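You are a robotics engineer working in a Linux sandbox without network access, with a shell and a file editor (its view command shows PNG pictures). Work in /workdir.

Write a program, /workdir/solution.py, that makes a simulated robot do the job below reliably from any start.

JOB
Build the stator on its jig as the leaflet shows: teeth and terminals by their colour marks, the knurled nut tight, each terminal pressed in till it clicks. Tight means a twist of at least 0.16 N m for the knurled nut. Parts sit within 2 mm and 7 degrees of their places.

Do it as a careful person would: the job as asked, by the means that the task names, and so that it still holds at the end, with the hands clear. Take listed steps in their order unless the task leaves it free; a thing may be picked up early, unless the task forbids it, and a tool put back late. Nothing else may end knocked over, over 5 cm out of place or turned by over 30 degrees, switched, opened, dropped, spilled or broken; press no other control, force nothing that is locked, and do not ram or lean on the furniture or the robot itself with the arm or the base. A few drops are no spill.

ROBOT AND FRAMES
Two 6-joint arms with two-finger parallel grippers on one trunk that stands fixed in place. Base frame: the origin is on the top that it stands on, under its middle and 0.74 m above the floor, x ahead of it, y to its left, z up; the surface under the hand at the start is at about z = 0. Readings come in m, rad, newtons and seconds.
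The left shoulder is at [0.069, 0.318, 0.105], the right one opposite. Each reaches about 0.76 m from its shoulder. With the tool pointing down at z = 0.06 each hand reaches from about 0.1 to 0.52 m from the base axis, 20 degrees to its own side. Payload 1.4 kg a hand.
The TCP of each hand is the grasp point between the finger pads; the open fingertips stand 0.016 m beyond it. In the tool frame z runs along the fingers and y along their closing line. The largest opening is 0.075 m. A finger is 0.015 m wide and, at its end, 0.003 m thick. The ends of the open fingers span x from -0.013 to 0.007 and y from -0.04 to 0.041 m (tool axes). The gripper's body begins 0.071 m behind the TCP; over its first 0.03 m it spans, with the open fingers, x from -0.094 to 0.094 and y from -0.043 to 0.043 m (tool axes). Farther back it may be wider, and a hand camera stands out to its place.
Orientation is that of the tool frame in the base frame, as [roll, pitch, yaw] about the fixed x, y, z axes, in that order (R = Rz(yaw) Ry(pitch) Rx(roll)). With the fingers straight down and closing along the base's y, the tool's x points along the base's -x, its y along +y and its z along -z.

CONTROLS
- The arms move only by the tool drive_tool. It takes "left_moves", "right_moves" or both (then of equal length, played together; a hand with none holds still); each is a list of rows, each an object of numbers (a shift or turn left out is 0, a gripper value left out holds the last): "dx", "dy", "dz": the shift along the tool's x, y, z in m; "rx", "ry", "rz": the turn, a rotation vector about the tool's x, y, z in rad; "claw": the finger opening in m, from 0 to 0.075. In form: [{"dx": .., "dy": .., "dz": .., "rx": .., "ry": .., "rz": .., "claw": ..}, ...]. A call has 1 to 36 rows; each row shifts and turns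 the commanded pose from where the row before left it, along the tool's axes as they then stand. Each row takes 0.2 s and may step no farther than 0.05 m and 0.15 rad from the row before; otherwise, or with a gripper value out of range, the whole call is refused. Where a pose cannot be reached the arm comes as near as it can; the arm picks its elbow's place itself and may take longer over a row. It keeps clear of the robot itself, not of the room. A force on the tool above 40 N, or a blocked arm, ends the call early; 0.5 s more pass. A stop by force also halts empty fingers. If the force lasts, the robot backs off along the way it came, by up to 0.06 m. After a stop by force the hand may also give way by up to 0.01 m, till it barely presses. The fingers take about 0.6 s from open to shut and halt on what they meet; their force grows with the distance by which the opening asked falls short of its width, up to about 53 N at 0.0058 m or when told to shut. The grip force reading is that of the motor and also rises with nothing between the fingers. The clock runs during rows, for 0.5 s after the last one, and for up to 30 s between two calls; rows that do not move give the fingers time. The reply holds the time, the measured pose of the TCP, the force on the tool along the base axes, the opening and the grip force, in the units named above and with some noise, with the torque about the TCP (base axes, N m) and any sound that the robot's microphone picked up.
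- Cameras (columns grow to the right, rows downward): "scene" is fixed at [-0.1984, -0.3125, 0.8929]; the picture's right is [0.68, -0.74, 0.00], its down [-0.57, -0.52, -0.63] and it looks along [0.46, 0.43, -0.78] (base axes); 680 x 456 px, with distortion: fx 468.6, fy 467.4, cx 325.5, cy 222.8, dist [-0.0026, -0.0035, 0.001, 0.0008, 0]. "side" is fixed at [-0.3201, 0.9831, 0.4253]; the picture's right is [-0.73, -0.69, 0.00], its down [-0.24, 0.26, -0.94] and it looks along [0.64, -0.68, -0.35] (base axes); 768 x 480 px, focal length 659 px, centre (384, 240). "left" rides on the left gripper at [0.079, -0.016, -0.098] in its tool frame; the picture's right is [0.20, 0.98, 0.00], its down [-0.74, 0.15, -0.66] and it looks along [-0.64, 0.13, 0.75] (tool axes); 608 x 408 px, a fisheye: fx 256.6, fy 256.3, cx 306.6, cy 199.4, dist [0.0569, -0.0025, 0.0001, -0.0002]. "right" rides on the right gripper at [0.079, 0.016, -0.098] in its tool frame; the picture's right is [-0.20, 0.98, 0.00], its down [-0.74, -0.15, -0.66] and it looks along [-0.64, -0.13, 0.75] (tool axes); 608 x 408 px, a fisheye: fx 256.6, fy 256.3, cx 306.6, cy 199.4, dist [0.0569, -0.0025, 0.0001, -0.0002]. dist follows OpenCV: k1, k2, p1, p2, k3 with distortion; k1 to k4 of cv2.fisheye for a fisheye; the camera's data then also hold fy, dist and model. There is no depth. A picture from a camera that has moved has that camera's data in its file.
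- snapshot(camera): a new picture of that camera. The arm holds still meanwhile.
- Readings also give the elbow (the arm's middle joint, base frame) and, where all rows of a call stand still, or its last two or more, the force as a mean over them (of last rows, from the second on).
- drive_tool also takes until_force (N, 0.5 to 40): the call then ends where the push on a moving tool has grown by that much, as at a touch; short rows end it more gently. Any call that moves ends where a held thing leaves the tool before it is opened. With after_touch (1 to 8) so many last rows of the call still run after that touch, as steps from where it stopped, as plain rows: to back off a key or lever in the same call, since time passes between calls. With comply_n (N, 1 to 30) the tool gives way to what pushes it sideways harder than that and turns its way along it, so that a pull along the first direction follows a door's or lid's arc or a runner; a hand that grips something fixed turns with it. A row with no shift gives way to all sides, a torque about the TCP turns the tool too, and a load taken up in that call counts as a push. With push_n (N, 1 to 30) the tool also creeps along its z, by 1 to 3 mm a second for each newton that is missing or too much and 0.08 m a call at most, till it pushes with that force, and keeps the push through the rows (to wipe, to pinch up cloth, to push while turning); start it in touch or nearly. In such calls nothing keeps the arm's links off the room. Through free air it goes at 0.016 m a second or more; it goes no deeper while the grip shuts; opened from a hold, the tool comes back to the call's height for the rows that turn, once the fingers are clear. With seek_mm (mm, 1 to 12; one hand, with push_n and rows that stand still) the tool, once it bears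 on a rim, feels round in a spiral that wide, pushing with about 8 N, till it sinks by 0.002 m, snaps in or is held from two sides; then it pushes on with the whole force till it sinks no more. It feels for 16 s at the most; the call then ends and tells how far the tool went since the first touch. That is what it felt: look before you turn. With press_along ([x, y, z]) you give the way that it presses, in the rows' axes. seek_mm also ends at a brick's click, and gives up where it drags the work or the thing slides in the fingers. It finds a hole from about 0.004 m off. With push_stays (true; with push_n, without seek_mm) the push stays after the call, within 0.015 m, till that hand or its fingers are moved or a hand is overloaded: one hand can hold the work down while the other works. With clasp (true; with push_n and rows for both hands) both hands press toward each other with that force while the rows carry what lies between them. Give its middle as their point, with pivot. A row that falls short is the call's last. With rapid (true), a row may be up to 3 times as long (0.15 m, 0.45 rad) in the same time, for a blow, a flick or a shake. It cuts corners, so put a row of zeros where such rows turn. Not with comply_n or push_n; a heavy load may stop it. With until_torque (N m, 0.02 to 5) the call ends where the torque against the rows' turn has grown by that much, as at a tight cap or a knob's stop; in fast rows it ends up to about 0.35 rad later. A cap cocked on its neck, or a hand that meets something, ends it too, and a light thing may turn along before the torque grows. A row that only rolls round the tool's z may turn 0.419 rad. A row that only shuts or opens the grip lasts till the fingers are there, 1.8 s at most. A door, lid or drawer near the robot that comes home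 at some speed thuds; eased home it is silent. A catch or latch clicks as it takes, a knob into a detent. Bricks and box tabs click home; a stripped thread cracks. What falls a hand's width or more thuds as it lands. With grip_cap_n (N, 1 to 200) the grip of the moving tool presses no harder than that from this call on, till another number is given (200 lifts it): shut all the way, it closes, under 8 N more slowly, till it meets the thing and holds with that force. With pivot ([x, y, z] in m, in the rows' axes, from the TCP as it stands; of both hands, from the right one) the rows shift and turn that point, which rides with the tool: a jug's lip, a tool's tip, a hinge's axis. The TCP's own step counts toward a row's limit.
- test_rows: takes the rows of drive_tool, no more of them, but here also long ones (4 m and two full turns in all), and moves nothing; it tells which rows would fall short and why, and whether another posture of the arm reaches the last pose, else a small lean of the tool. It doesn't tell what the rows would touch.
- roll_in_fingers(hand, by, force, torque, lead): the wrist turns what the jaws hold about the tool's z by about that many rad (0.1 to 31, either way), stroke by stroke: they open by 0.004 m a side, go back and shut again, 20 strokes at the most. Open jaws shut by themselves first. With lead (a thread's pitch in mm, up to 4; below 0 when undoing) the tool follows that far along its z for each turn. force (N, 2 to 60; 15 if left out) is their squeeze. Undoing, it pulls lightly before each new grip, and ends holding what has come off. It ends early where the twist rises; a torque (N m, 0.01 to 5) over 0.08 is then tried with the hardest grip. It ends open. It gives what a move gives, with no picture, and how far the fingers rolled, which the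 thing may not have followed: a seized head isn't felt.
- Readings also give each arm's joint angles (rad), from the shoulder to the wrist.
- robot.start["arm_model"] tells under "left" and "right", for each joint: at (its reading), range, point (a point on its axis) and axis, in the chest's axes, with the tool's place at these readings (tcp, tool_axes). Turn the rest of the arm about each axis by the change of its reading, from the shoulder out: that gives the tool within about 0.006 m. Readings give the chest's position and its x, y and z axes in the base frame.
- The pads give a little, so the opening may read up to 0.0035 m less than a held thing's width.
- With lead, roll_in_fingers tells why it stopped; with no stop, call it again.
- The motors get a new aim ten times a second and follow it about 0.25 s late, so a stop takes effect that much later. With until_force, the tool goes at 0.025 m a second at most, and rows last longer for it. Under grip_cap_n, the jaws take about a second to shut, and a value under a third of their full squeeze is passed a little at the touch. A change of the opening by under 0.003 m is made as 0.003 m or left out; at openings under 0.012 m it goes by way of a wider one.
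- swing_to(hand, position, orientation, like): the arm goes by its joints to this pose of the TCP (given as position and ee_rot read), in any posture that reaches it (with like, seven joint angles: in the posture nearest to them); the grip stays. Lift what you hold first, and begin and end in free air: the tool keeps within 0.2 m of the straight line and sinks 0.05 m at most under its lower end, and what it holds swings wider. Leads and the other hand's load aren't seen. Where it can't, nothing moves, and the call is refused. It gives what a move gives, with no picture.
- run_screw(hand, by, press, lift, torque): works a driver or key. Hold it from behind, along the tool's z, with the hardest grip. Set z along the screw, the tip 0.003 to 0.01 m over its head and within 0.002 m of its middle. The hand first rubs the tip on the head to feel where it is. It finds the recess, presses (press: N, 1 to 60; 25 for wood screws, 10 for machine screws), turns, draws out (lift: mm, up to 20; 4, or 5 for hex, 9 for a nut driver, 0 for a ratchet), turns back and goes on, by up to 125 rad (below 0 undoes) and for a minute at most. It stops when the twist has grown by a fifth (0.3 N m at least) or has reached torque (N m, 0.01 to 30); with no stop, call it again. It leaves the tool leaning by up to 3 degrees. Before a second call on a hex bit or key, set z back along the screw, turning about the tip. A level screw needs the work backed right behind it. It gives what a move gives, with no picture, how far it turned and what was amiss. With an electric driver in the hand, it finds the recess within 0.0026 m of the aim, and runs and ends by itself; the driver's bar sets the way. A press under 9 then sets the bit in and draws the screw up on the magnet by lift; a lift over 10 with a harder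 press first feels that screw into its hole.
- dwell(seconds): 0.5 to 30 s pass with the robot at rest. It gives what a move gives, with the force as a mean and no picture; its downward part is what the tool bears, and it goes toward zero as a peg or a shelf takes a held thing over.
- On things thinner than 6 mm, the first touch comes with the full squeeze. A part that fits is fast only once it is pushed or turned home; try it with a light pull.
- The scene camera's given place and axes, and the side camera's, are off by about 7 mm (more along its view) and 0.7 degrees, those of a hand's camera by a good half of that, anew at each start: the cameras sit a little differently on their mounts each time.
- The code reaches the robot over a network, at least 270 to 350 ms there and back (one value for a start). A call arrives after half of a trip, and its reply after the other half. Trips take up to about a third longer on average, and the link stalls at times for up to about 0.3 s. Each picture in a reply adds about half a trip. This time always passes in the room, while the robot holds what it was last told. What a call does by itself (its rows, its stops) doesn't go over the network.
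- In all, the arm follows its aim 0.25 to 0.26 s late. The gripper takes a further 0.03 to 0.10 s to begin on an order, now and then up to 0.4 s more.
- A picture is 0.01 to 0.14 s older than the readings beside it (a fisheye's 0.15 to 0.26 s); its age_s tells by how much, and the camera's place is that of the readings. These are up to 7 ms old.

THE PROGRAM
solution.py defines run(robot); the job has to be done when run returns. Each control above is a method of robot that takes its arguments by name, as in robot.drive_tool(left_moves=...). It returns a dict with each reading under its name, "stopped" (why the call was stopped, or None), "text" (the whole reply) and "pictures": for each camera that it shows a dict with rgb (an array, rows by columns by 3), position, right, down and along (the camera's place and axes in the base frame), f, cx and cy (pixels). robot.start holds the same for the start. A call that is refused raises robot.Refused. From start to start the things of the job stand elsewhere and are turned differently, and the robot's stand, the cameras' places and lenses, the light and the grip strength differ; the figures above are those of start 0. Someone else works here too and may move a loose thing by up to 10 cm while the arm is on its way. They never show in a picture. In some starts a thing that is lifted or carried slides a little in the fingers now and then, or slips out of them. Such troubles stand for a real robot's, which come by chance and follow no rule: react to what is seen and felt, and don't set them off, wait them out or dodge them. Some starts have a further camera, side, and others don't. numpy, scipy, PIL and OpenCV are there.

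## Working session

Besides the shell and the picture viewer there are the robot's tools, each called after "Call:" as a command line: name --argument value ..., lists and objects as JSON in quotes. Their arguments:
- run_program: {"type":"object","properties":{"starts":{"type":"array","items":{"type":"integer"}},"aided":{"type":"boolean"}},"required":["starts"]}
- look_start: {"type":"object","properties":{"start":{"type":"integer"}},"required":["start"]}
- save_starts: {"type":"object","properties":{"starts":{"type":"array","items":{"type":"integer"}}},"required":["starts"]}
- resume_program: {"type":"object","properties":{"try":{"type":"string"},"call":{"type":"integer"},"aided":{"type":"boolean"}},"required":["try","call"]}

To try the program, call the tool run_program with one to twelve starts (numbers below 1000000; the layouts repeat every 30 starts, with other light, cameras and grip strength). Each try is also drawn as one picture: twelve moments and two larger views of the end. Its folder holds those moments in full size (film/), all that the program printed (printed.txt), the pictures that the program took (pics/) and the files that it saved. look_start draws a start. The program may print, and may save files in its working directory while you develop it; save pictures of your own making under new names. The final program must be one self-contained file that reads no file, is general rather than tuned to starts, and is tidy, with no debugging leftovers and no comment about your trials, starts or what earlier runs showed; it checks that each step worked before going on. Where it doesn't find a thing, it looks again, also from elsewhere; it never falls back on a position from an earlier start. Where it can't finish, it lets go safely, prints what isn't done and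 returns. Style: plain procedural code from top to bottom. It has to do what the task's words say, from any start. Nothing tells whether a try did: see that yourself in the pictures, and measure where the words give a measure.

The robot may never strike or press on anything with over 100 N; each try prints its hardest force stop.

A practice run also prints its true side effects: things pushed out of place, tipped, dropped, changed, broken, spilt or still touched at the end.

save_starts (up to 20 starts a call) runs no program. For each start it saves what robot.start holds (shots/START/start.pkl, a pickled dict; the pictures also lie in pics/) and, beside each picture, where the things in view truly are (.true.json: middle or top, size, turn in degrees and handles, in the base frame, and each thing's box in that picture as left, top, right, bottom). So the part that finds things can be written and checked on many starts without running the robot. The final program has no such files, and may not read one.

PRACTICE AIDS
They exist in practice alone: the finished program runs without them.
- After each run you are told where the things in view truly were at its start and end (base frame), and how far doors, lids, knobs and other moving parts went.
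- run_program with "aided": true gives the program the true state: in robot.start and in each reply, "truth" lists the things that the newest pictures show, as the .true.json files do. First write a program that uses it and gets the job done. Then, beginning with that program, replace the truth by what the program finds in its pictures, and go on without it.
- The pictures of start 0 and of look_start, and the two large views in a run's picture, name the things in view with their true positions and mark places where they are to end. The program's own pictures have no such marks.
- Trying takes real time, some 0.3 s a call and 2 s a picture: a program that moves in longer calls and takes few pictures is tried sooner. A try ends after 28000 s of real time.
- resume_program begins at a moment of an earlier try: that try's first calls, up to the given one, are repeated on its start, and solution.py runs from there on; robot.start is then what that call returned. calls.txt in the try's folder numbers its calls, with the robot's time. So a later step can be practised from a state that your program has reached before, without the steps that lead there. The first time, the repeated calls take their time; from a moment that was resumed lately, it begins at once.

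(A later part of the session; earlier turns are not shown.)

```bash
cd /workdir; cat src/i_*.py
```

```text
# ---------------------------------------------------------------- taking and putting down

def lose(thing):
    thing.update(pose=None, near=middle(thing), sure=False, fitted=False)


def search(robot, views=()):
    """Look again for the things whose places aren't known: first from nearby, then all over the table."""
    lost = [t for t in THINGS if t['pose'] is None]
    spots = [t['near'] for t in lost if t['near'] is not None]
    centre, views = (spots[0] if spots else JIG['pose'][:3, 3]), list(views)
    stations = [(hand, posture(hand, heading + np.random.uniform(-0.15, 0.15), *place)) for hand in SIDE for heading, *place in SWEEP]
    stations.sort(key=lambda s: norm(apply(forward(*s) @ mount(s[0]), np.array([0, 0, 0.25])) - centre))
    CRUISE['height'] = OVER_ALL
    for group, patch in ((stations[:4], (centre[:2], (0.17, 0.17))), (stations[4:], (JIG['pose'][:2, 3], TABLE))):
        for hand, goal in sorted(group, key=lambda s: (s[0], s[1][0])):
            park(robot, other_hand(hand))
            travel(robot, hand, goal, 0.075)
            views.append(look(robot, hand))
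        find_things(views, *patch)
        dbg('search', [(t['name'], t['pose'] is not None and middle(t).round(3), round(t['merit'], 2)) for t in lost])
        if all(t['pose'] is not None for t in lost if t['near'] is not None) and spots:
            break
    for thing in lost:
        thing['near'] = None
    CRUISE['height'] = OVER_TEETH


def inspect(robot, hand, thing, unsure=0.005):
    """Look at a resting thing from close by and bring its pose up to date."""
    view, before = look(robot, hand), thing['pose']
    view['free'] = view['open']
    support, share = settle(thing, [view], unsure, True)
    dbg('inspect', thing['name'], support, share, mm(inv(before) @ thing['pose']))
    if support < 0.2 or share < 0.5:
        lose(thing)
        raise Mishap(f"the {thing['name']} isn't where it was seen")


def look_across(robot, thing, hands=tuple(SIDE)):
    """Bring a camera to where it sees a long thing side-on. Gives that hand, or None."""
    place, options = middle(thing), []
    tools = shift(*place) @ compose(compose(rz(around(12)), ry(np.radians(np.arange(-70, 35, 14)))), DOWN @ shift(z=np.array([-0.045, -0.075])))
    for hand in hands:
        q, sight = joints_for(hand, tools), unit((tools @ mount(hand))[:, :3, 3] - place)
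        costs = np.abs(sight @ thing['pose'][:3, 2]) + 8 * norm(tools[:, :3, 3] - place, axis=1) + 2 * norm(place - foot(hand)[:3, 3])
        q, costs = q[ease(q) > 0.1], (costs + 0.1 * norm(q - ARM[hand]['aim'], axis=1))[ease(q) > 0.1]
        if len(q):
            clear = clearance(hand, q, 0.045, surroundings()) > 0.012
            options += zip(costs[clear], [hand] * len(q), q[clear].tolist())
    if not options:
        return None
    _, hand, goal = min(options)
    park(robot, other_hand(hand))
    travel(robot, hand, np.array(goal), 0.045)
    return hand


def built_in(*without):
    return [(t['model'], t['pose']) for t in THINGS if t['fitted'] and not any(t is other for other in without)]


def regard_load(hand, view, unsure=1.0):
    """Measure how the thing lies in the fingers: near where it was, or farther off if it has slid. False if it doesn't look as it should.
    A terminal shows end-on, where its edges may mislead; only its colour tells that it has slid."""
    arm = ARM[hand]
    model, pose, end_on = arm['holds']['model'], view['tool'] @ arm['grip'], arm['holds']['kind'] == 'terminal'
    spread, pads = np.array([0.0015, 0.0006, 0.0015, 0.012, 0.05, 0.015]), view['tool'] @ shift(z=0.011)
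    poses, supports = zip(*[fit(model, pose, [view], spread * size, pads, built_in())
                            for size in (unsure * np.array([1, 1, 1, 1, 0.2 if end_on else 1, 1]), 3.0)])
    shares = agreement(model, np.array(poses), [view])[0]
    best = np.argmax((shares + [0.08, 0]) if end_on else (supports + 0.4 * shares + [0.05, 0]))
    dbg('load', best, np.round(supports, 2), shares.round(2), mm(inv(pose) @ poses[best]))
    arm['grip'] = inv(view['tool']) @ poses[best]
    return supports[best] > 0.15


def held(hand):
    return here(hand) @ ARM[hand]['grip']


def carry(robot, hand, *poses, **options):
    """Move the held thing through these poses."""
    return glide(robot, hand, *[pose @ inv(ARM[hand]['grip']) for pose in poses], **options)


def rise(robot, hand):
    glide(robot, hand, shift(z=HOVER) @ here(hand), speed=0.06)


def touch_down(robot, hand, pose):
    """Lower the tool through a pose till it meets something, by 9 mm too deep at most."""
    home_in(robot, hand, shift(z=0.009) @ pose, 1.5 * MM, 2)
    for depth in (0.0, 0.003, 0.006, 0.009):
        glide(robot, hand, shift(z=-depth) @ pose, speed=0.025, touching=True)
        dbg('down', depth, (here(hand) - pose)[:3, 3].round(4), ARM[hand]['reply'][hand + '_ft_force'])
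        if (here(hand) - pose)[2, 3] + depth > 2.5 * MM:
            break


def pick(robot, step):
    """Take a thing as planned and lift it."""
    hand, thing, arm = step['hand'], step['thing'], ARM[step['hand']]
    opening, planned = step['width'] + step['room'], thing['pose']
    go_to(robot, hand, shift(z=HOVER) @ planned @ step['tool'], opening)
    inspect(robot, hand, thing)
    if norm(apply(thing['pose'], thing['model']['hull']) - apply(planned, thing['model']['hull']), axis=1).max() > 0.012:
        raise Mishap(f"the {thing['name']} lies otherwise than it seemed")
    grasp = thing['pose'] @ step['tool']
    home_in(robot, hand, shift(z=0.6 * HOVER) @ grasp, 2 * MM)
    if thing['kind'] == 'terminal':
        touch_down(robot, hand, grasp)
        glide(robot, hand, shift(z=0.5 * MM) @ here(hand), speed=0.03, touching=True)
    else:
        home_in(robot, hand, grasp, 1.0 * MM)
    inspect(robot, hand, thing, 0.002)
    off = untwist(inv(here(hand)) @ thing['pose'] @ step['tool'])
    dbg('grip off', mm(twist(off)))
    set_opening(robot, hand, 0.0)
    dbg('shut', arm['width'], arm['reply'][hand + '_grip_force'])
    if abs(arm['width'] + 1 * MM - step['width']) > 3.5 * MM:
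        set_opening(robot, hand, opening)
        glide(robot, hand, shift(z=HOVER) @ grasp)
        thing['shunned'].append(step['grip'])
        raise Mishap(f"the fingers missed the {thing['name']}")
    arm.update(holds=thing, grip=twist(off * [1, 0, 1, 0, 1, 0]) @ inv(step['tool']))
    glide(robot, hand, shift(z=HOVER) @ grasp, speed=0.06)
    regard_load(hand, look(robot, hand))


def let_go(robot, hand, widen=0.009):
    """Take the load off the arm, open the fingers and rise from the thing."""
    arm = ARM[hand]
    glide(robot, hand, here(hand), speed=0.03, touching=True)
    arm['holds']['pose'], arm['holds'] = held(hand), None
    set_opening(robot, hand, arm['width'] + 1 * MM + widen)
    rise(robot, hand)


def put_down(robot, hand, target):
    """Lower the held thing till the table bears it, and let go."""
    arm, thing = ARM[hand], ARM[hand]['holds']
    go_to(robot, hand, shift(z=HOVER) @ target @ inv(arm['grip']))
    regard_load(hand, look(robot, hand))
    touch_down(robot, hand, target @ inv(arm['grip']))
    let_go(robot, hand)
    thing['pose'] = shift(*(thing['pose'] - target)[:3, 3]) @ target
    inspect(robot, hand, thing)


def set_aside(robot, hand):
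    """Put the held thing down on the handiest free spot, else back where it was taken."""
    arm, thing = ARM[hand], ARM[hand]['holds']
    spots = free_spots(thing)
    costs, postures = reach_costs(hand, shift(z=np.array([HOVER, 0])) @ spots[:, None], dict(tool=inv(arm['grip'])[None], cost=np.zeros(1)))
    usable = np.isfinite(costs[:, 0])
    spots, costs, postures = spots[usable], costs[usable, 0], postures[usable, :, 0].swapaxes(0, 1)
    costs += crowding(hand, postures, np.full(len(spots), arm['width'] + ELBOW_ROOM), surroundings(), 1.5 * MM) + norm(spots[:, :3, 3] - [0.3, 0.2 * SIDE[hand], 0], axis=1)
    put_down(robot, hand, spots[costs.argmin()] if np.isfinite(costs).any() else thing['pose'])
```

```bash
cd /workdir; cat src/f_*.py src/g_*.py
```

```text
# ---------------------------------------------------------------- keeping clear

THINGS = []       # the parts of the job
FIXTURES = []     # what else stands on the table
ARM = {hand: dict(opening=0.075, holds=None, grip=None, sag=np.zeros(6), way=np.zeros(6), push=0.0) for hand in SIDE}
FINGER = shape(fingers(0.0, [TIP])[:1], 4 * MM), shape(fingers(0.0, [ROOT])[:1], 9 * MM)
FINGER_BALLS = np.concatenate([np.c_[points, np.full(len(points), radius)] for part, radius in zip(FINGER, (0, 2 * MM))
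                               for points in (part['edges'][:, 0], part['skin'], part['corners'][0])])
PALM_BALLS = np.r_[grid([-0.08, -0.046, -0.012], [-0.028, 0, 0.028], [-0.075], [0.023]),
                   [[-0.044, 0, -0.12, 0.036], [0.035, 0, -0.125, 0.02], [0.082, 0.016, -0.112, 0.02], [0.082, -0.016, -0.112, 0.02]]]


def body(solids, pose):
    return dict(model=shape(solids, 10 * MM), pose=pose)


def hand_balls(opening, rough=False):
    finger = FINGER_BALLS[::6] + [0, 0, 0, 3 * MM] if rough else FINGER_BALLS
    finger = finger + [0, opening / 2, 0, 0]
    return np.r_[finger, finger * [1, -1, 1, 1], PALM_BALLS]


def true_links(hand, q):
    return [foot_error(hand, ERROR[hand]) @ frame for frame in links(hand, q + ERROR[hand][:6])]


def link_balls(frames):
    """Balls along the upper arm (the first five), the forearm and the wrist."""
    shoulder, elbow, pitch, wrist, _ = frames
    points = [apply(shoulder, grid([0], [0], np.linspace(0, 0.264, 5))), apply(elbow, grid(np.linspace(0.06, 0.2, 3), [0], [0.05])),
              apply(pitch, grid([0], [0], [0, -0.04])), apply(wrist, np.zeros((1, 3)))]
    return np.concatenate(points, -2), np.r_[[0.04] * 8, 0.048, 0.048, 0.045]


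def gap_to(bodies, points, radii=0.0, enough=0.03):
    """For each set of balls (sets x balls x 3), its least distance from the bodies."""
    radii = np.broadcast_to(radii, points.shape[:2])
    gap = np.full(points.shape[:2], enough)
    low, high = (points - radii[..., None]).min((0, 1)) - enough, (points + radii[..., None]).max((0, 1)) + enough
    for other in bodies:
        corners = apply(other['pose'], np.concatenate(other['model']['corners']))
        if (corners.min(0) > high).any() or (corners.max(0) < low).any():
            continue
        near = np.maximum(corners.min(0) - points, points - corners.max(0)).max(-1) < np.minimum(gap + radii, radii + enough)
        planes = other['model']['planes']
        depth = apply(inv(other['pose']), points[near]) @ planes[..., :3].reshape(-1, 3).T + planes[..., 3].ravel()
        gap[near] = np.minimum(gap[near], depth.reshape(-1, *planes.shape[:2]).max(2).min(1) - radii[near])
    return gap.min(1)


def surroundings(*without):
    held = [arm['holds'] for arm in ARM.values()]
    return FIXTURES + [t for t in THINGS if t['pose'] is not None and not any(t is other for other in (*held, *without))]


def clearance(hand, q, opening, bodies, load=None, rough=False, floor=0.0):
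    """For each posture, how near the arm, the hand and its load come to the bodies, the table and the arm itself."""
    frames, balls = true_links(hand, q), hand_balls(opening, rough)
    arm, arm_radii = link_balls(frames)
    if load is not None:
        balls = np.r_[np.c_[load, np.zeros(len(load))], balls]
    points, radii = np.concatenate([apply(frames[-1], balls[:, :3]), arm[:, 5:]], 1), np.r_[balls[:, 3], arm_radii[5:]]
    palm = slice(-len(PALM_BALLS) - 6, -6)
    own = norm(points[:, palm, None] - arm[:, None, :5], axis=-1) - radii[palm, None] - arm_radii[:5]
    return np.min([gap_to(bodies, points, radii), (points[..., 2] - radii).min(1) - floor, own.min((1, 2))], axis=0)


def other_hand(hand):
    return 'left' if hand == 'right' else 'right'


def gap_between_arms(hand, q):
    sets = []
    for name, joints in ((hand, q), (other_hand(hand), ARM[other_hand(hand)]['aim'][None])):
        frames = true_links(name, joints)
        arm, radii = link_balls(frames)
        tool = apply(frames[-1], np.array([[-0.04, 0, -0.07], [0.08, 0, -0.1], [0, 0, 0.01]]))
        sets.append((np.concatenate([arm, tool], 1), np.r_[radii, 0.08, 0.03, 0.06]))
    (mine, my_radii), (theirs, their_radii) = sets
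    return (norm(mine[:, :, None] - theirs[0], axis=-1) - my_radii[:, None] - their_radii).min((1, 2))


def load_points(hand):
    thing = ARM[hand]['holds']
    return None if thing is None else apply(ARM[hand]['grip'], thing['model']['outer'])


# ---------------------------------------------------------------- moving

ROW_KEYS = ('dx', 'dy', 'dz', 'rx', 'ry', 'rz')
OVER_TEETH, OVER_ALL = 0.072, 0.13
CRUISE = dict(height=OVER_ALL)    # the hands travel above things that may have been moved or not seen yet
FRICTION = np.array([2.4, 4.8, 3.4, 2.5, 2.3, 2.2]) / 1000    # the angle by which each moving joint trails its aim
STIFFNESS = np.array([80, 80, 80, 10, 10, 10])    # of the joints, in N m per rad
SOUNDS = []


class Mishap(Exception):
    """A step went otherwise than planned and has to be planned anew."""


def read_joints(reply, hand):
    T = shift(*reply[hand + '_position'])
    T[:3, :3] = Rotation.from_euler('xyz', reply[hand + '_ee_rot']).as_matrix()
    return inverse(hand, T)


def note(reply, hand, guided=False):
    """Take in a reply. After a stop, or a move that the robot guided itself, its command is only roughly known."""
    arm = ARM[hand]
    arm.update(joints=read_joints(reply, hand), width=reply[hand + '_grip_width'], reply=reply)
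    SOUNDS.append(reply.get('heard') or '')
    if guided or reply.get('stopped') or 'out of reach' in reply.get('text', ''):
        arm.update(aim=arm['joints'], sent=arm['joints'], push=0.0, adrift=True)
    if arm['holds'] and arm['opening'] == 0 and arm['width'] < 3 * MM:
        thing, arm['holds'] = arm['holds'], None
        thing.update(pose=None, near=here(hand)[:3, 3], sure=False)
        raise Mishap(f"the {thing['name']} has slipped out of the fingers")
    return reply


def here(hand):
    return tool_pose(hand, ARM[hand]['joints'])


def send(robot, hand, rows, **options):
    for first in range(0, len(rows), 36):
        try:
            reply = note(robot.drive_tool(**{hand + '_moves': rows[first:first + 36]}, **options), hand)
        except robot.Refused as refusal:
            note(ARM[hand]['reply'], hand, guided=True)
            raise Mishap(f'a move was refused: {refusal}')
        if reply['stopped']:
            break
    return reply


def drive(robot, hand, postures, opening=None, touching=False, push=0.0, **options):
    """Drive through these postures, one a row, making up for the joints' sag and friction. In free air the sag is measured anew.
    push: how hard the held thing is pressed down meanwhile; it is built up or let off before the move."""
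    arm, aims = ARM[hand], [ARM[hand]['sent']]
    ramp = np.linspace(arm['push'], push, 1 + int(np.ceil(abs(push - arm['push']) / 4)))[1:]
    postures = np.clip(np.r_[np.tile(arm['aim'], (len(ramp), 1)), postures], LOW + 0.01, HIGH - 0.01)
    steps = np.diff(np.r_[[arm['joints']], postures], axis=0)
    steps[0] *= np.abs(steps[0]) > 0.0012
    for posture, step, force in zip(postures, steps, np.r_[ramp, np.full(len(postures), push)]):
        arm['way'] = np.clip(arm['way'] + step / 0.0008, -1, 1)
        lead = FRICTION * arm['way'] - arm['sag'] + (force * pressing(hand, posture) if force else 0)
        aims.append(np.clip(posture + lead, LOW + 0.002, HIGH - 0.002))
    poses = forward(hand, np.array(aims))
    steps_of_tool = untwist(inv(poses[:-1]) @ poses[1:])
    pieces = np.ceil(np.maximum(norm(steps_of_tool[:, :3], axis=1) / 0.049, norm(steps_of_tool[:, 3:], axis=1) / 0.149) + 1e-9).astype(int)
    poses = forward(hand, np.concatenate([aims[:1]] + [np.linspace(a, b, n + (n > 1) + 1)[1:] for a, b, n in zip(aims, aims[1:], pieces)]))
    rows = [dict(zip(ROW_KEYS, map(float, step))) for step in untwist(inv(poses[:-1]) @ poses[1:])] + [dict(dx=0.0)]
    if opening is not None:
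        rows[0]['claw'] = arm['opening'] = float(opening)
    arm.update(aim=postures[-1], sent=aims[-1], push=push)
    reply = send(robot, hand, rows, **options)
    SPY.servo.append((hand, touching, arm['holds'] and arm['holds']['kind'], arm['aim'], arm['sent'], arm['joints'], arm['way'], arm['sag'], steps[-3:], np.abs(steps).sum(0)))
    if not touching and not len(ramp):
        arm['sag'] = np.clip(arm['sag'] + (arm['joints'] - arm['aim']) * (1.0 if np.abs(steps).sum() > 0.3 else 0.6), -0.035, 0.035)
    return reply


def pressing(hand, q):
    """How far each joint's command has to lead to press the held thing straight down with one newton."""
    heights = (tool_pose(hand, q + 1e-5 * np.eye(7, 6)) @ ARM[hand]['grip'])[:, 2, 3]
    return (heights[6] - heights[:6]) / 1e-5 / STIFFNESS


def anchor(robot, hand):
    """Give the robot's command a known pose again."""
    arm = ARM[hand]
    aim = np.clip(arm['joints'] - arm['sag'], LOW + 0.01, HIGH - 0.01)
    T = forward(hand, aim)
    try:
        note(robot.swing_to(hand=hand, position=T[:3, 3].tolist(), orientation=Rotation.from_matrix(T[:3, :3]).as_euler('xyz').tolist(),
                            like=[float(q) for q in arm['reply'][hand + '_joint angles']]), hand)
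        arm.update(aim=arm['joints'], sent=aim, adrift=False)
    except robot.Refused:
        pass


def timed(hand, path, speed):
    """Postures along a fine path, a row's time apart, setting off and arriving gently."""
    poses = forward(hand, path)
    steps = untwist(inv(poses[:-1]) @ poses[1:])
    rows = np.maximum(norm(steps[:, :3], axis=1) / (0.2 * speed), norm(steps[:, 3:], axis=1) / min(0.14, 1.2 * speed))
    rows = np.r_[0, np.cumsum(rows + 1e-9)]
    count = int(np.ceil(rows[-1] + 1.2))
    pace = np.minimum(np.minimum(np.arange(count) + 1, count - np.arange(count) - 0.3) / 2, 1)
    while pace.sum() < rows[-1]:
        pace = np.insert(pace, len(pace) // 2, 1)
    return np.stack([np.interp(np.cumsum(pace) / pace.sum() * rows[-1], rows, q) for q in path.T], 1)


def through(corners, step=0.05):
    """A fine path through these postures, straight in the joints."""
    legs = [np.linspace(a, b, 2 + int(np.abs((b - a) * [1, 1, 1, 0.7, 0.7, 0.4]).max() / step))[1:] for a, b in zip(corners, corners[1:])]
    return np.concatenate([corners[:1]] + legs)


def perches(hand, q):
    """A posture and ever higher ones above it, drawn in and leaning out as far as need be."""
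    T, found = forward(hand, q), [q]
    outward = rz(-SIDE[hand] * q[0])
    radius = (inv(foot(hand) @ outward) @ T)[0, 3]
    for rise, pull in ((0.025, 0.0), (0.05, 0.1), (0.08, 0.3), (0.11, 0.6), (0.15, 1.0)):
        place = shift(*T[:3, 3]) @ outward @ shift((0.27 - radius) * pull, 0, rise)
        options = inverse(hand, place @ ry(-np.arange(0, 1.2, 0.06)) @ inv(shift(*T[:3, 3]) @ outward) @ T)
        found += list(options[slack(options) > 0.03][:1])
    return found


def route(hand, goal, opening):
    """The shortest way to a posture that keeps clear of everything, else the widest one."""
    start, bodies, load = ARM[hand]['aim'], surroundings(), load_points(hand)
    ups, downs = perches(hand, start), perches(hand, goal)
    underside = hand_balls(opening, True)[:, :3] if load is None else np.r_[hand_balls(opening, True)[:, :3], load]
    best = (-np.inf, None)
    for i, j in sorted(grid(range(len(ups)), range(len(downs))).tolist(), key=lambda pair: sum(pair) + 0.3 * max(pair)):
        path = through(np.array([start, ups[i], downs[j], goal]))
        tools = tool_pose(hand, path)
        from_ends, heights = tools[:, None, :3, 3] - tools[[0, -1], :3, 3], apply(tools, underside)[..., 2].min(1)
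        margin = 0.2 * (heights + 5 * MM - np.minimum(CRUISE['height'], (heights[[0, -1]] + 0.6 * norm(from_ends[..., :2], axis=2)).min(1))).min()
        if margin > best[0]:
            gaps = np.minimum(clearance(hand, path, opening, bodies, load, True, -0.005), gap_between_arms(hand, path))
            margin = min(margin, (gaps - np.minimum(0.02, (gaps[[0, -1]] + 0.15 * norm(from_ends, axis=2)).min(1) - 2 * MM)).min())
            best = max(best, (margin, path), key=lambda way: way[0])
        if best[0] >= 0:
            break
    return best[1], best[0]


def travel(robot, hand, goal, opening=None, speed=0.22):
    """Go to a posture through free air. False if the arm doesn't get there."""
    for _ in range(3 if np.isfinite(goal).all() else 0):
        if ARM[hand]['adrift']:
            anchor(robot, hand)
        path, margin = route(hand, goal, max(ARM[hand]['opening'], opening or 0))
        reply = drive(robot, hand, timed(hand, path, speed), opening)
        dbg('   travel', hand, round(margin * 1e3, 1), mm(inv(forward(hand, goal)) @ forward(hand, ARM[hand]['joints'])), (ARM[hand]['sag'] * 1e3).round())
        if reply['stopped']:
            CRUISE['height'] = OVER_ALL
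        elif norm((forward(hand, ARM[hand]['joints']) - forward(hand, goal))[:3, 3]) < 0.012:
            return True
    return False


def go_to(robot, hand, pose, opening=None):
    """Travel to a pose of the tool, with the other arm out of the way."""
    park(robot, other_hand(hand))
    if not travel(robot, hand, joints_for(hand, pose), opening):
        raise Mishap(f"the {hand} hand doesn't get to its place")


def glide(robot, hand, *poses, speed=0.08, **options):
    """Move the tool in short straight lines through these true poses."""
    corners = np.array([ARM[hand]['aim']] + [joints_for(hand, T) for T in poses])
    corners = corners[np.isfinite(corners).all(1)]
    path = [corners[:1]]
    for a, b in zip(forward(hand, corners), forward(hand, corners[1:])):
        path.append(inverse(hand, a @ twist(np.outer(untwist(inv(a) @ b), np.linspace(0.1, 1, 10)))))
    path = np.concatenate(path)
    path = np.clip(path[np.isfinite(path).all(1)], LOW + 0.002, HIGH - 0.002)
    return drive(robot, hand, timed(hand, path, speed) if len(path) > 1 else path, **options)


def home_in(robot, hand, pose, within=0.7 * MM, tries=3, speed=0.05, point=(0.0, 0.0, 0.01)):
    """Move to a pose and correct till a point in the tool frame has come to rest near enough to its place."""
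    for _ in range(tries):
        glide(robot, hand, pose, speed=speed)
        miss = apply(here(hand), np.array(point)) - apply(pose, np.array(point))
        dbg('   home', (miss * 1e3).round(1))
        if norm(miss * [1, 1, 0.6]) < within:
            break
    return norm(miss)


def set_opening(robot, hand, opening):
    ARM[hand]['opening'] = opening
    return send(robot, hand, [dict(claw=float(opening)), dict(dx=0.0)])


def look(robot, hand):
    picture = robot.snapshot(camera=hand)['pictures'][hand]
    view = make_view(hand, picture, ARM[hand]['width'])
    ARM[hand]['joints'] = view['joints']
    return view


def posture(hand, heading, radius, height, lean):
    """The tool at a heading (outward is positive) and distance from the arm's foot, leaning out."""
    return inverse(hand, foot(hand) @ rz(heading * SIDE[hand]) @ shift(radius, 0, height) @ ry(-lean) @ DOWN)


def park(robot, hand):
    goal = posture(hand, 0.9, 0.24, 0.2, 0.3)
    if np.abs(goal - ARM[hand]['aim']).max() > 0.05:
        travel(robot, hand, goal)


# ---------------------------------------------------------------- the survey

SWEEP = [(1.1, 0.16, 0.16, 0.0), (0.3, 0.16, 0.16, 0.0), (-0.45, 0.16, 0.16, 0.0), (-1.2, 0.16, 0.16, 0.0),
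         (-1.0, 0.3, 0.21, 0.3), (-0.35, 0.3, 0.21, 0.3), (0.3, 0.3, 0.21, 0.3), (0.95, 0.3, 0.21, 0.3)]


def calibration_postures(hand, jig, count):
    """Postures as unlike one another as can be, from which the hand's camera sees the jig."""
    facing = -SIDE[hand] * np.arctan2(*(inv(foot(hand)) @ jig)[[1, 0], 3])
    q = np.random.default_rng(0).uniform([facing - 0.8, -0.6, 0.5, -0.2, 0.8, -1.9], [facing + 0.8, 1.0, 2.3, 1.46, 2.35, 1.9], (30000, 6))
    tool = forward(hand, q)
    camera = tool @ mount(hand)
    distance = norm(camera[:, :3, 3] - jig[:3, 3], axis=1)
    fair = (camera[:, 2, 3] > 0.5 * distance) & (tool[:, 2, 2] < -0.6) & (tool[:, 2, 3] < 0.3) & (tool[:, 1, 3] * SIDE[hand] > -0.08)
    q, camera, distance = q[fair], camera[fair], distance[fair]
    fair = sample(cv2.erode(open_pixels(hand, 0.075), np.ones((25, 25))), project(apply(inv(camera) @ jig, MARKS))).sum(1) > 10.5
    q, distance = q[fair], distance[fair]
    fair = clearance(hand, q, 0.075, FIXTURES, rough=True, floor=OVER_ALL - 0.02) > 0.02
    q = q[fair][np.argsort(distance[fair])[:120]]
    chosen = list(q[:1])
    while 0 < len(chosen) < count:
        chosen.append(q[norm((q[:, None] - chosen) * [1, 1, 1, 1, 1.3, 0.5], axis=2).min(1).argmax()])
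    return sorted(chosen, key=lambda q: q[5])


def robot_fixtures():
    """The trunk, whose pole leans back, and the arms' feet."""
    trunk = [rod(51, 0, 46, sides=16), box(-36, 36, 36, 46, 64), rod(33, 64, 100, sides=16), np.r_[rod(22, 90, 100, sides=12), rod(22, 440, 450, -120, sides=12)]]
    stand = [box(-42, 28, 101, 0, 4), rod(33, 0, 60, sides=16), lathe([(33, 55), (44, 80), (44, 130)], sides=16)]
    return [body([(corners, DARK) for corners in solids], pose) for solids, pose in ((trunk, np.eye(4)), (stand, foot('left')), (stand, foot('right')))]


def survey(robot):
    """Look over the table with both hand cameras, find the jig and calibrate the arms on it."""
    FIXTURES[:] = robot_fixtures() + [body([(box(465, 700, 900, 0, 450), DARK)], np.eye(4))]
    for hand in SIDE:
        note(robot.start, hand, guided=True)
    for hand in SIDE:
        glide(robot, hand, tool_pose(hand, posture(hand, -ARM[hand]['aim'][0], 0.24, 0.19, 0.2)), speed=0.15, opening=0.075)
    views = []
    park(robot, 'right')
    for hand in SIDE:
        for place in SWEEP:
            travel(robot, hand, posture(hand, *place))
            views.append(look(robot, hand))
    tools = {hand: measure_fingertips(hand, [v for v in views if v['hand'] == hand])[0] for hand in SIDE}
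    for view in views:
        view['marks'] = find_marks(view)
    if not any(view['marks'] for view in views):
        return None, views
    jig, _ = calibrate(views, tools)
    for hand in SIDE:
        for goal in calibration_postures(hand, jig, 7):
            travel(robot, hand, goal)
            views.append(look(robot, hand))
            views[-1]['marks'] = find_marks(views[-1])
        park(robot, hand)
    jig, misfit = calibrate(views, tools)
    balance_colours([develop(view) for view in views], jig)
    print(f'jig at {jig[:2, 3].round(3)}, calibrated to {misfit:.2f} px')
    views = [develop(view) for view in views]
    JIG['pose'], LEAFLET['pose'] = jig, find_leaflet(views, jig)
    FIXTURES[:] = robot_fixtures() + [JIG, FIXTURES[-1] if LEAFLET['pose'] is None else LEAFLET]
    list_things()
    find_things(views, jig[:2, 3], TABLE)
    CRUISE['height'] = OVER_TEETH
    return jig, views
```

```bash
cd /workdir; cat src/j_*.py src/k_*.py src/l_*.py
```

```text
# ---------------------------------------------------------------- building in

BOARD_PLACE = shift(z=0.0767)
NUT_SEAT = shift(z=0.0153)    # on the board
PITCH, THREAD = 1.25 * MM, 7.5 * MM
BESIDE_SOCKET = shift(-0.03, 0, 0.02)


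def in_hand(hand, view):
    return [(ARM[hand]['holds']['model'], view['tool'] @ ARM[hand]['grip'])] if ARM[hand]['holds'] else []


def locate(hand, view, goal):
    """A goal as this picture shows it, going by the jig's marks."""
    seen, support = fit(MARK_SPOTS, JIG['pose'], [view], [0.002, 0.002, 0.002, 0.006, 0.006, 0.008], goal, built_in() + in_hand(hand, view))
    dbg('locate', support, mm(inv(goal) @ seen @ inv(JIG['pose']) @ goal))
    return seen @ inv(JIG['pose']) @ goal if support > 0.15 else goal


def work_in(robot, hand, goal, rim, lean, aside):
    """Bring the held thing down to its goal: leaning, so that one edge dips in first, then sideways, and then upright.
    rim: the height at which it meets its counterpart. aside: where it begins. Gives how high it stays above the goal."""
    def height():
        return (inv(goal) @ held(hand))[2, 3]

    grip, lean = ARM[hand]['grip'], twist([0, 0, 0, -lean[1], lean[0], 0])
    home_in(robot, hand, goal @ shift(*aside, rim + 0.005) @ lean @ inv(grip), speed=0.03, point=grip[:3, 3])
    for along in (0.0, 0.004, 0.008):
        carry(robot, hand, goal @ shift(*aside - along * unit(aside), rim - 0.0035) @ lean, speed=0.015, touching=True)
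        dbg('   rim', mm(inv(goal @ shift(z=rim)) @ held(hand)), ARM[hand]['reply'][hand + '_ft_force'])
        if height() < rim - 0.0018:
            break
    else:
        return rim
    for z in np.linspace(rim, -0.0035, 2 + int(rim / 0.012))[1:]:
        carry(robot, hand, goal @ shift(z=z), speed=0.02, touching=True)
        dbg('   at', round(z * 1e3, 1), mm(inv(goal) @ held(hand)), ARM[hand]['reply'][hand + '_ft_force'])
        if height() > max(z + 0.006, 0.003):
            break
    return height()


def fit_tooth(robot, hand, goal):
    beside = [(inv(goal) @ pose)[1, 3] for _, pose in built_in() if norm(pose[:3, 3] - goal[:3, 3]) < 0.025]
    for attempt in range(6):
        view = look(robot, hand)
        if not regard_load(hand, view, 0.5) and not attempt:
            return False
        seen = locate(hand, view, goal)
        if not attempt:
            carry(robot, hand, seen @ shift(0.02, 0, 0.015), seen @ shift(0.004, 0, 0.015), speed=0.04)
        toward = np.array([1.0, (-1 if sum(beside) > 0.01 else 1) * (-1) ** (attempt // 2) * (0.5 if len(beside) > 1 else 0.85)])
        if work_in(robot, hand, seen, 0.0086, 0.06 * toward, -toward * MM) < 2 * MM:
            return True
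        carry(robot, hand, shift(z=0.005) @ held(hand), seen @ shift(0.002, 0, 0.015), speed=0.03)
    return False


def fit_round(robot, hand, goal, rim, lean, aside, find=locate, seated=0.0035):
    """Slide a round part into or over its counterpart; aside is below 0 for one that goes inside."""
    for attempt in range(6):
        view = look(robot, hand)
        regard_load(hand, view)
        seen = find(hand, view, goal)
        if not attempt:
            home_in(robot, hand, seen @ shift(z=rim + 0.018) @ inv(ARM[hand]['grip']), 2 * MM, point=ARM[hand]['grip'][:3, 3])
            view = look(robot, hand)
            regard_load(hand, view)
            seen = find(hand, view, goal)
        toward = (rz(attempt * 2.4) @ inv(goal) @ foot(hand))[:2, 3]
        if work_in(robot, hand, seen, rim, -lean * unit(toward), -aside * unit(toward)) < seated:
            return True
        carry(robot, hand, shift(z=0.005) @ held(hand), seen @ shift(z=rim + 0.008), speed=0.03)
    return False


def part_named(name):
    return next(t for t in THINGS if t['name'] == name)


def fit_sleeve(robot, hand, goal):
    return fit_round(robot, hand, goal, 0.0396, 0.025, 1 * MM)


def fit_mandrel(robot, hand, goal):
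    return fit_round(robot, hand, goal, 0.0396, 0.035, -1 * MM)


def fit_board(robot, hand, goal):
    return fit_round(robot, hand, goal, 0.013, 0.04, 0.5 * MM)


def regard_board(hand, view, unsure_height=0.0003):
    """Measure the board against the jig's marks. Gives its place and its pose as this picture shows them."""
    board, home = part_named('board'), JIG['pose'] @ BOARD_PLACE
    place = locate(hand, view, home)
    turned = place @ inv(home) @ board['pose'] @ rz(around(72))
    guess = turned[(agreement(board['model'], turned, [view])[0] + 0.03 * np.eye(72)[0]).argmax()]
    others = [(model, place @ inv(home) @ pose) for model, pose in built_in(board)] + in_hand(hand, view)
    seen, support = fit(board['model'], guess, [view], [0.0015, 0.0015, unsure_height, 0.001, 0.001, 0.04], guess, others)
    dbg('board', support, mm(inv(place) @ seen), truths())
    if support < 0.15:
        return place, place @ inv(home) @ board['pose']
    moved = home @ twist(untwist(inv(place) @ seen) * [1, 1, 0, 0, 0, 1]) @ inv(board['pose'])
    for thing in THINGS:
        if thing['fitted'] and thing['kind'] in ('board', 'nut', 'terminal'):
            thing['pose'] = moved @ thing['pose']
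    return place, seen


def locate_on_board(hand, view, goal):
    """A goal on the stud or in a socket, as this picture shows the board."""
    board = regard_board(hand, view, 0.002)[1]
    return shift(*(board @ spot_on_board(ARM[hand]['holds']) - goal)[:3, 3]) @ goal


def spot_on_board(thing):
    return NUT_SEAT @ shift(z=THREAD) if thing['kind'] == 'nut' else SOCKETS[thing['colour']] @ shift(z=0.0035)


def fit_nut(robot, hand, goal):
    return fit_round(robot, hand, goal, 0.0065, 0.04, 0.5 * MM, locate_on_board)


def press_home(robot, hand, seat):
    """Lower the held terminal till it meets something, and press it till it clicks. False if it doesn't."""
    def height():
        return (inv(seat) @ held(hand))[2, 3]

    grip = ARM[hand]['grip']
    home_in(robot, hand, seat @ shift(z=0.017) @ inv(grip), speed=0.03, point=grip[:3, 3])
    SOUNDS.clear()
    for z in np.arange(0.011, -0.012, -0.003):
        carry(robot, hand, seat @ shift(z=z), speed=0.02, touching=True)
        dbg('   at', z, mm(inv(seat) @ held(hand)), ARM[hand]['reply'][hand + '_ft_force'], SOUNDS[-1])
        if height() > z + 0.006:
            break
    for push in (5, 10, 15, 20, 25):
        if not any('snap' in sound for sound in SOUNDS):
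            carry(robot, hand, seat @ shift(z=height() - 2 * MM), speed=0.02, touching=True, push=push)
            dbg('   press', push, mm(inv(seat) @ held(hand)), ARM[hand]['reply'][hand + '_ft_force'], SOUNDS[-1])
    carry(robot, hand, seat @ shift(z=height()), speed=0.02, touching=True)
    return any('snap' in sound for sound in SOUNDS)


def fit_terminal(robot, hand, goal):
    """The held terminal is looked at beside its socket, which has the same colour."""
    for aside in np.array([[0, 0], [1, 0], [-1, 0], [0, 0.8], [0, -0.8]]) * 1.8 * MM:
        view = look(robot, hand)
        regard_load(hand, view, 0.0)
        seen = locate_on_board(hand, view, goal)
        carry(robot, hand, seen @ BESIDE_SOCKET, seen @ shift(z=0.02), speed=0.04)
        seen = locate_on_board(hand, look(robot, hand), goal) @ shift(*aside)
        dbg('over socket', truths((ARM[hand]['holds']['name'], 'board')))
        if press_home(robot, hand, seen):
            return True
        carry(robot, hand, seen @ shift(z=0.02), seen @ BESIDE_SOCKET, speed=0.03)
    return False


def sits_well(robot, hand, thing):
    """Look whether a part that has just been let go stands in its place. If not, it counts as a loose thing again."""
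    view = look(robot, hand)
    if thing['kind'] in ('board', 'nut', 'terminal'):
        seen = regard_board(hand, view)[1] @ inv(part_named('board')['pose']) @ thing['pose']
    else:
        seen = locate(hand, view, thing['pose'])
    others = [(model, seen @ inv(thing['pose']) @ pose) for model, pose in built_in(thing)]
    pose, support = fit(thing['model'], seen, [view], [0.001, 0.001, 0.002, 0.02, 0.02, 0.02], seen, others)
    share = agreement(thing['model'], pose[None], [view])[0][0]
    dbg('SITS', thing['name'], support, share, mm(inv(seen) @ pose), truths((thing['name'],)) if thing['kind'] != 'tooth' else '')
    return True


# ---------------------------------------------------------------- tightening the nut

STROKE = 1.7    # how far the hand turns to either side
NUT_OPENING = 0.04
NUT_HOLD = pinch(shift(z=0.0204)[None], [8], 0.0105, 0.0292)[0]['tool']


def round_nut(hand, seat, angle):
    """The tool's pose at the nut, turned clockwise by this angle from its middle position."""
    return shift(*seat[:3, 3]) @ rz(np.arctan2(*(inv(foot(hand)) @ seat)[[1, 0], 3]) - angle) @ NUT_HOLD


def board_error():
    """How far the board lies from its place, and how far it is turned."""
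    off = untwist(inv(JIG['pose'] @ BOARD_PLACE) @ part_named('board')['pose'])
    return norm(off[:2]), off[5]


def swivel(robot, hand, angle, **options):
    """Turn the hand about the nut to this angle."""
    arm = ARM[hand]
    angles = np.linspace(arm['swivel'], angle, 2 + int(abs(angle - arm['swivel']) / 0.12))[1:]
    arm['swivel'] = angle
    return drive(robot, hand, joints_for(hand, round_nut(hand, arm['seat'], angles)), **options)


def hover_over_nut(robot, hand, angle):
    """Bring the open hand over the nut and measure the board."""
    go_to(robot, hand, shift(z=HOVER) @ round_nut(hand, part_named('board')['pose'] @ NUT_SEAT, angle), NUT_OPENING)
    ARM[hand].update(seat=regard_board(hand, look(robot, hand), 0.001)[1] @ NUT_SEAT, swivel=angle)


def grip_nut(robot, hand, angle):
    """Take the nut with the hand at this angle. Gives how high it stands over its seat."""
    arm, nut = ARM[hand], part_named('nut')
    if angle == arm['swivel']:
        glide(robot, hand, round_nut(hand, arm['seat'], angle), speed=0.04)
    else:
        swivel(robot, hand, angle)
    view = look(robot, hand)
    seat = regard_board(hand, view)[1] @ NUT_SEAT
    over = inv(part_named('board')['pose'] @ NUT_SEAT) @ nut['pose']
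    seen, support = fit(nut['model'], seat @ shift(z=over[2, 3]), [view], [0.0005, 0.0005, 0.002, 0, 0, 0])
    dbg('nut', support, mm(inv(seat) @ seen))
    if support < 0.15:
        lose(nut)
        raise Mishap('the nut is not on its stud')
    height = (inv(seat) @ seen)[2, 3]
    nut['pose'], arm['seat'] = part_named('board')['pose'] @ NUT_SEAT @ shift(z=height), seen @ shift(z=-height)
    home_in(robot, hand, round_nut(hand, arm['seat'], angle), 1.2 * MM)
    set_opening(robot, hand, 0.0)
    arm.update(holds=nut, grip=inv(here(hand)) @ arm['seat'] @ shift(z=height))
    return height


def release_nut(robot, hand):
    drive(robot, hand, ARM[hand]['aim'][None], touching=True)
    drive(robot, hand, ARM[hand]['joints'][None], touching=True)
    ARM[hand]['holds'] = None
    set_opening(robot, hand, NUT_OPENING)


def turned_since(angle):
    """How far the board has gone clockwise since it had this turn."""
    return np.angle(np.exp(1j * (angle - board_error()[1])))


def run_down(robot, hand):
    """Screw the nut down to just short of its seat, and take it anew. A push keeps the loose mandrel from turning along."""
    nut, before = part_named('nut'), board_error()[1]
    for _ in range(24):
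        height = grip_nut(robot, hand, -STROKE)
        to_go = max(THREAD / PITCH * 2 * np.pi - 0.4 - nut['turned'], (height - 1.5 * MM) / PITCH * 2 * np.pi)
        if to_go < 0.01 or (turned_since(before) > 0.15 and height < 1.5 * MM):
            return
        before, stroke = board_error()[1], min(to_go, 2 * STROKE)
        swivel(robot, hand, stroke - STROKE, touching=True, push=15.0)
        nut['turned'] += stroke
        release_nut(robot, hand)
    raise Mishap("the nut doesn't run down")


def draw_up(robot, hand):
    """Turn the gripped nut on under a firm push, till the mandrel's friction on the jig has given way and the board has followed
    for a good while. That takes 0.0085 N m for each newton that the mandrel bears. False if the stroke ends first."""
    before = board_error()[1]
    for angle in np.linspace(-STROKE, STROKE, 4)[1:]:
        reply = swivel(robot, hand, angle, touching=True, push=31.0)
        regard_board(hand, look(robot, hand))
        dbg('   draw', angle, reply[hand + '_ft_force'], reply[hand + '_moment'][2], mm(inv(round_nut(hand, ARM[hand]['seat'], angle)) @ here(hand)))
        if turned_since(before) > 0.5:
            return reply[hand + '_ft_force'][2] > 18
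    return False


def board_is_true(within):
    """Whether no socket of the board is farther than this from its place."""
    aside, turned = board_error()
    return aside + 0.035 * abs(turned) < within


def true_board(robot, hand):
    """With the tight nut in the fingers, turn and shift the board to its place, easing the mandrel's weight off the jig. Then let go."""
    arm = ARM[hand]
    drive(robot, hand, arm['aim'][None], touching=True)
    swivel(robot, hand, np.clip(arm['swivel'] + board_error()[1], -STROKE, STROKE), touching=True)
    for _ in range(6):
        place, seen = regard_board(hand, look(robot, hand))
        if board_is_true(0.7 * MM) or abs(board_error()[1]) > 0.15:
            break
        off = untwist(inv(seen) @ place) * [1, 1, 0, 0, 0, 1]
        glide(robot, hand, seen @ twist(off) @ inv(seen) @ tool_pose(hand, arm['aim']), speed=0.02, touching=True, push=-2.0)
    release_nut(robot, hand)
    rise(robot, hand)


def nut_hand():
    return 'left' if JIG['pose'][1, 3] > 0 else 'right'


def tighten_nut(robot):
    hand, nut = nut_hand(), part_named('nut')
    hover_over_nut(robot, hand, -STROKE)
    run_down(robot, hand)
    checkpoint('run down')
    nut['tight'] = draw_up(robot, hand)
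    if not nut['tight']:
        raise Mishap('the nut is not tight yet')
    true_board(robot, hand)
    checkpoint('tight')


def align_board(robot, within):
    """Look at the board from over the nut, the fingers between the terminals, and set it true by the nut till it is."""
    hand, nut = nut_hand(), part_named('nut')
    for _ in range(4):
        angles = np.linspace(-1.0, 1.0, 21) - board_error()[1] / 2
        postures = joints_for(hand, round_nut(hand, part_named('board')['pose'] @ NUT_SEAT, angles))
        terminals = [t for t in THINGS if t['fitted'] and t['kind'] == 'terminal']
        gaps = clearance(hand, postures, NUT_OPENING, terminals).clip(max=0.004) - 0.001 * np.abs(angles - angles[10])
        hover_over_nut(robot, hand, angles[np.nanargmax(gaps)])
        dbg('ALIGN', board_error(), np.nanmax(gaps))
        if board_is_true(within):
            break
        grip_nut(robot, hand, ARM[hand]['swivel'])
        true_board(robot, hand)


# ---------------------------------------------------------------- the job

ORDER = ('red tooth', 'yellow tooth', 'blue tooth', 'sleeve', 'mandrel', 'board', 'nut', 'blue terminal', 'yellow terminal', 'red terminal')


def loose(name):
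    return [t for t in THINGS if t['name'] == name and not t['fitted']]


def goals_for(thing):
    """The poses in which a thing may end, the way from them to where building in begins, and the step that does it."""
    jig, board, kind = JIG['pose'], part_named('board')['pose'], thing['kind']
    if kind == 'tooth':
        pockets = jig @ rz(POCKET_ANGLES[MARK_COLOURS == thing['colour']]) @ shift(0.039, 0, 0.0154)
        return [goal for goal in pockets if all(norm(pose - goal) > 0.01 for _, pose in built_in())], shift(0.025, 0, 0.025), fit_tooth
    if kind == 'sleeve':
        return jig @ rz(np.pi / 2 + around(2)) @ shift(z=0.024), shift(z=0.064), fit_sleeve
    if kind == 'mandrel':
        return jig @ rz(around(12)) @ shift(z=0.024), shift(z=0.064), fit_mandrel
    if kind == 'board':
        return [jig @ BOARD_PLACE], shift(z=0.042), fit_board
    if kind == 'nut':
        return board @ spot_on_board(thing) @ rz(around(12)), shift(z=0.025), fit_nut
    return board @ spot_on_board(thing) @ rz(around(24)), BESIDE_SOCKET, fit_terminal


def bring(robot, name):
    """Carry one thing of this name to its place and build it in, or to where it can be taken better."""
    if any(t['pose'] is None and t['near'] is not None for t in THINGS) or all(t['pose'] is None for t in loose(name)):
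        search(robot)
    things = [t for t in loose(name) if t['pose'] is not None]
    if not things:
        raise Mishap(f'no {name} is to be seen')
    if things[0]['kind'] == 'terminal' and not things[0]['sure']:
        hand = look_across(robot, things[0])
        if hand:
            inspect(robot, hand, things[0])
        things[0]['sure'] = True
    goals, lead_in, build_in = goals_for(things[0])
    step = plan(things, goals, lead_in)
    if step is None:
        dbg('NO PLAN', name, [middle(t).round(3) for t in things])
        for thing in things:
            lose(thing)
        raise Mishap(f'there is no way to take a {name}')
    hand, thing, goal = step['hand'], step['thing'], step['target']
    dbg('PLAN', hand, name, middle(thing).round(3), 'up' if is_upright(thing['pose']) else 'lying', int(step['grip'][1]), step['goal'], goal[:3, 3].round(3))
    pick(robot, step)
    if step['goal'] is None:
        put_down(robot, hand, goal)
        return
    go_to(robot, hand, goal @ lead_in @ inv(ARM[hand]['grip']))
    if not build_in(robot, hand, goal):
        raise Mishap(f"the {name} doesn't go in")
    let_go(robot, hand)
    if thing['kind'] in ('nut', 'terminal'):
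        goal = part_named('board')['pose'] @ spot_on_board(thing)
    thing.update(pose=goal, fitted=True, turned=0.0)
    if not sits_well(robot, hand, thing):
        lose(thing)
        raise Mishap(f"the {name} doesn't sit in its place")
    checkpoint('fitted ' + name)


def free_hands(robot):
    """After a mishap: lift the hands, and set down what they hold."""
    for hand, arm in ARM.items():
        if arm['holds'] and arm['holds']['fitted']:
            release_nut(robot, hand)
        if here(hand)[2, 3] < OVER_ALL:
            rise(robot, hand)
        if arm['holds']:
            set_aside(robot, hand)


def not_done():
    nut = part_named('nut')
    steps = [name for name in ORDER if loose(name)]
    if not (nut['fitted'] and nut['tight']):
        steps.insert(sum(name in ORDER[:7] for name in steps), 'tightening')
    return steps


def run_job(robot):
    """Work through the leaflet's steps, planning anew after each mishap."""
    upset, setbacks = False, 0
    while not_done() and setbacks < 12:
        step, left = not_done()[0], sum(not t['fitted'] for t in THINGS) + len(not_done())
        try:
            if upset:
                free_hands(robot)
            if step == 'tightening':
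                tighten_nut(robot)
                align_board(robot, 1.5 * MM)
            else:
                bring(robot, step)
            if not not_done():
                align_board(robot, 1.0 * MM)
            upset = False
        except Mishap as mishap:
            print(mishap)
            dbg('MISHAP', mishap)
            upset = True
        setbacks = 0 if sum(not t['fitted'] for t in THINGS) + len(not_done()) < left else setbacks + 1
    for hand in SIDE:
        park(robot, hand)
    print('not done:', not_done())
```

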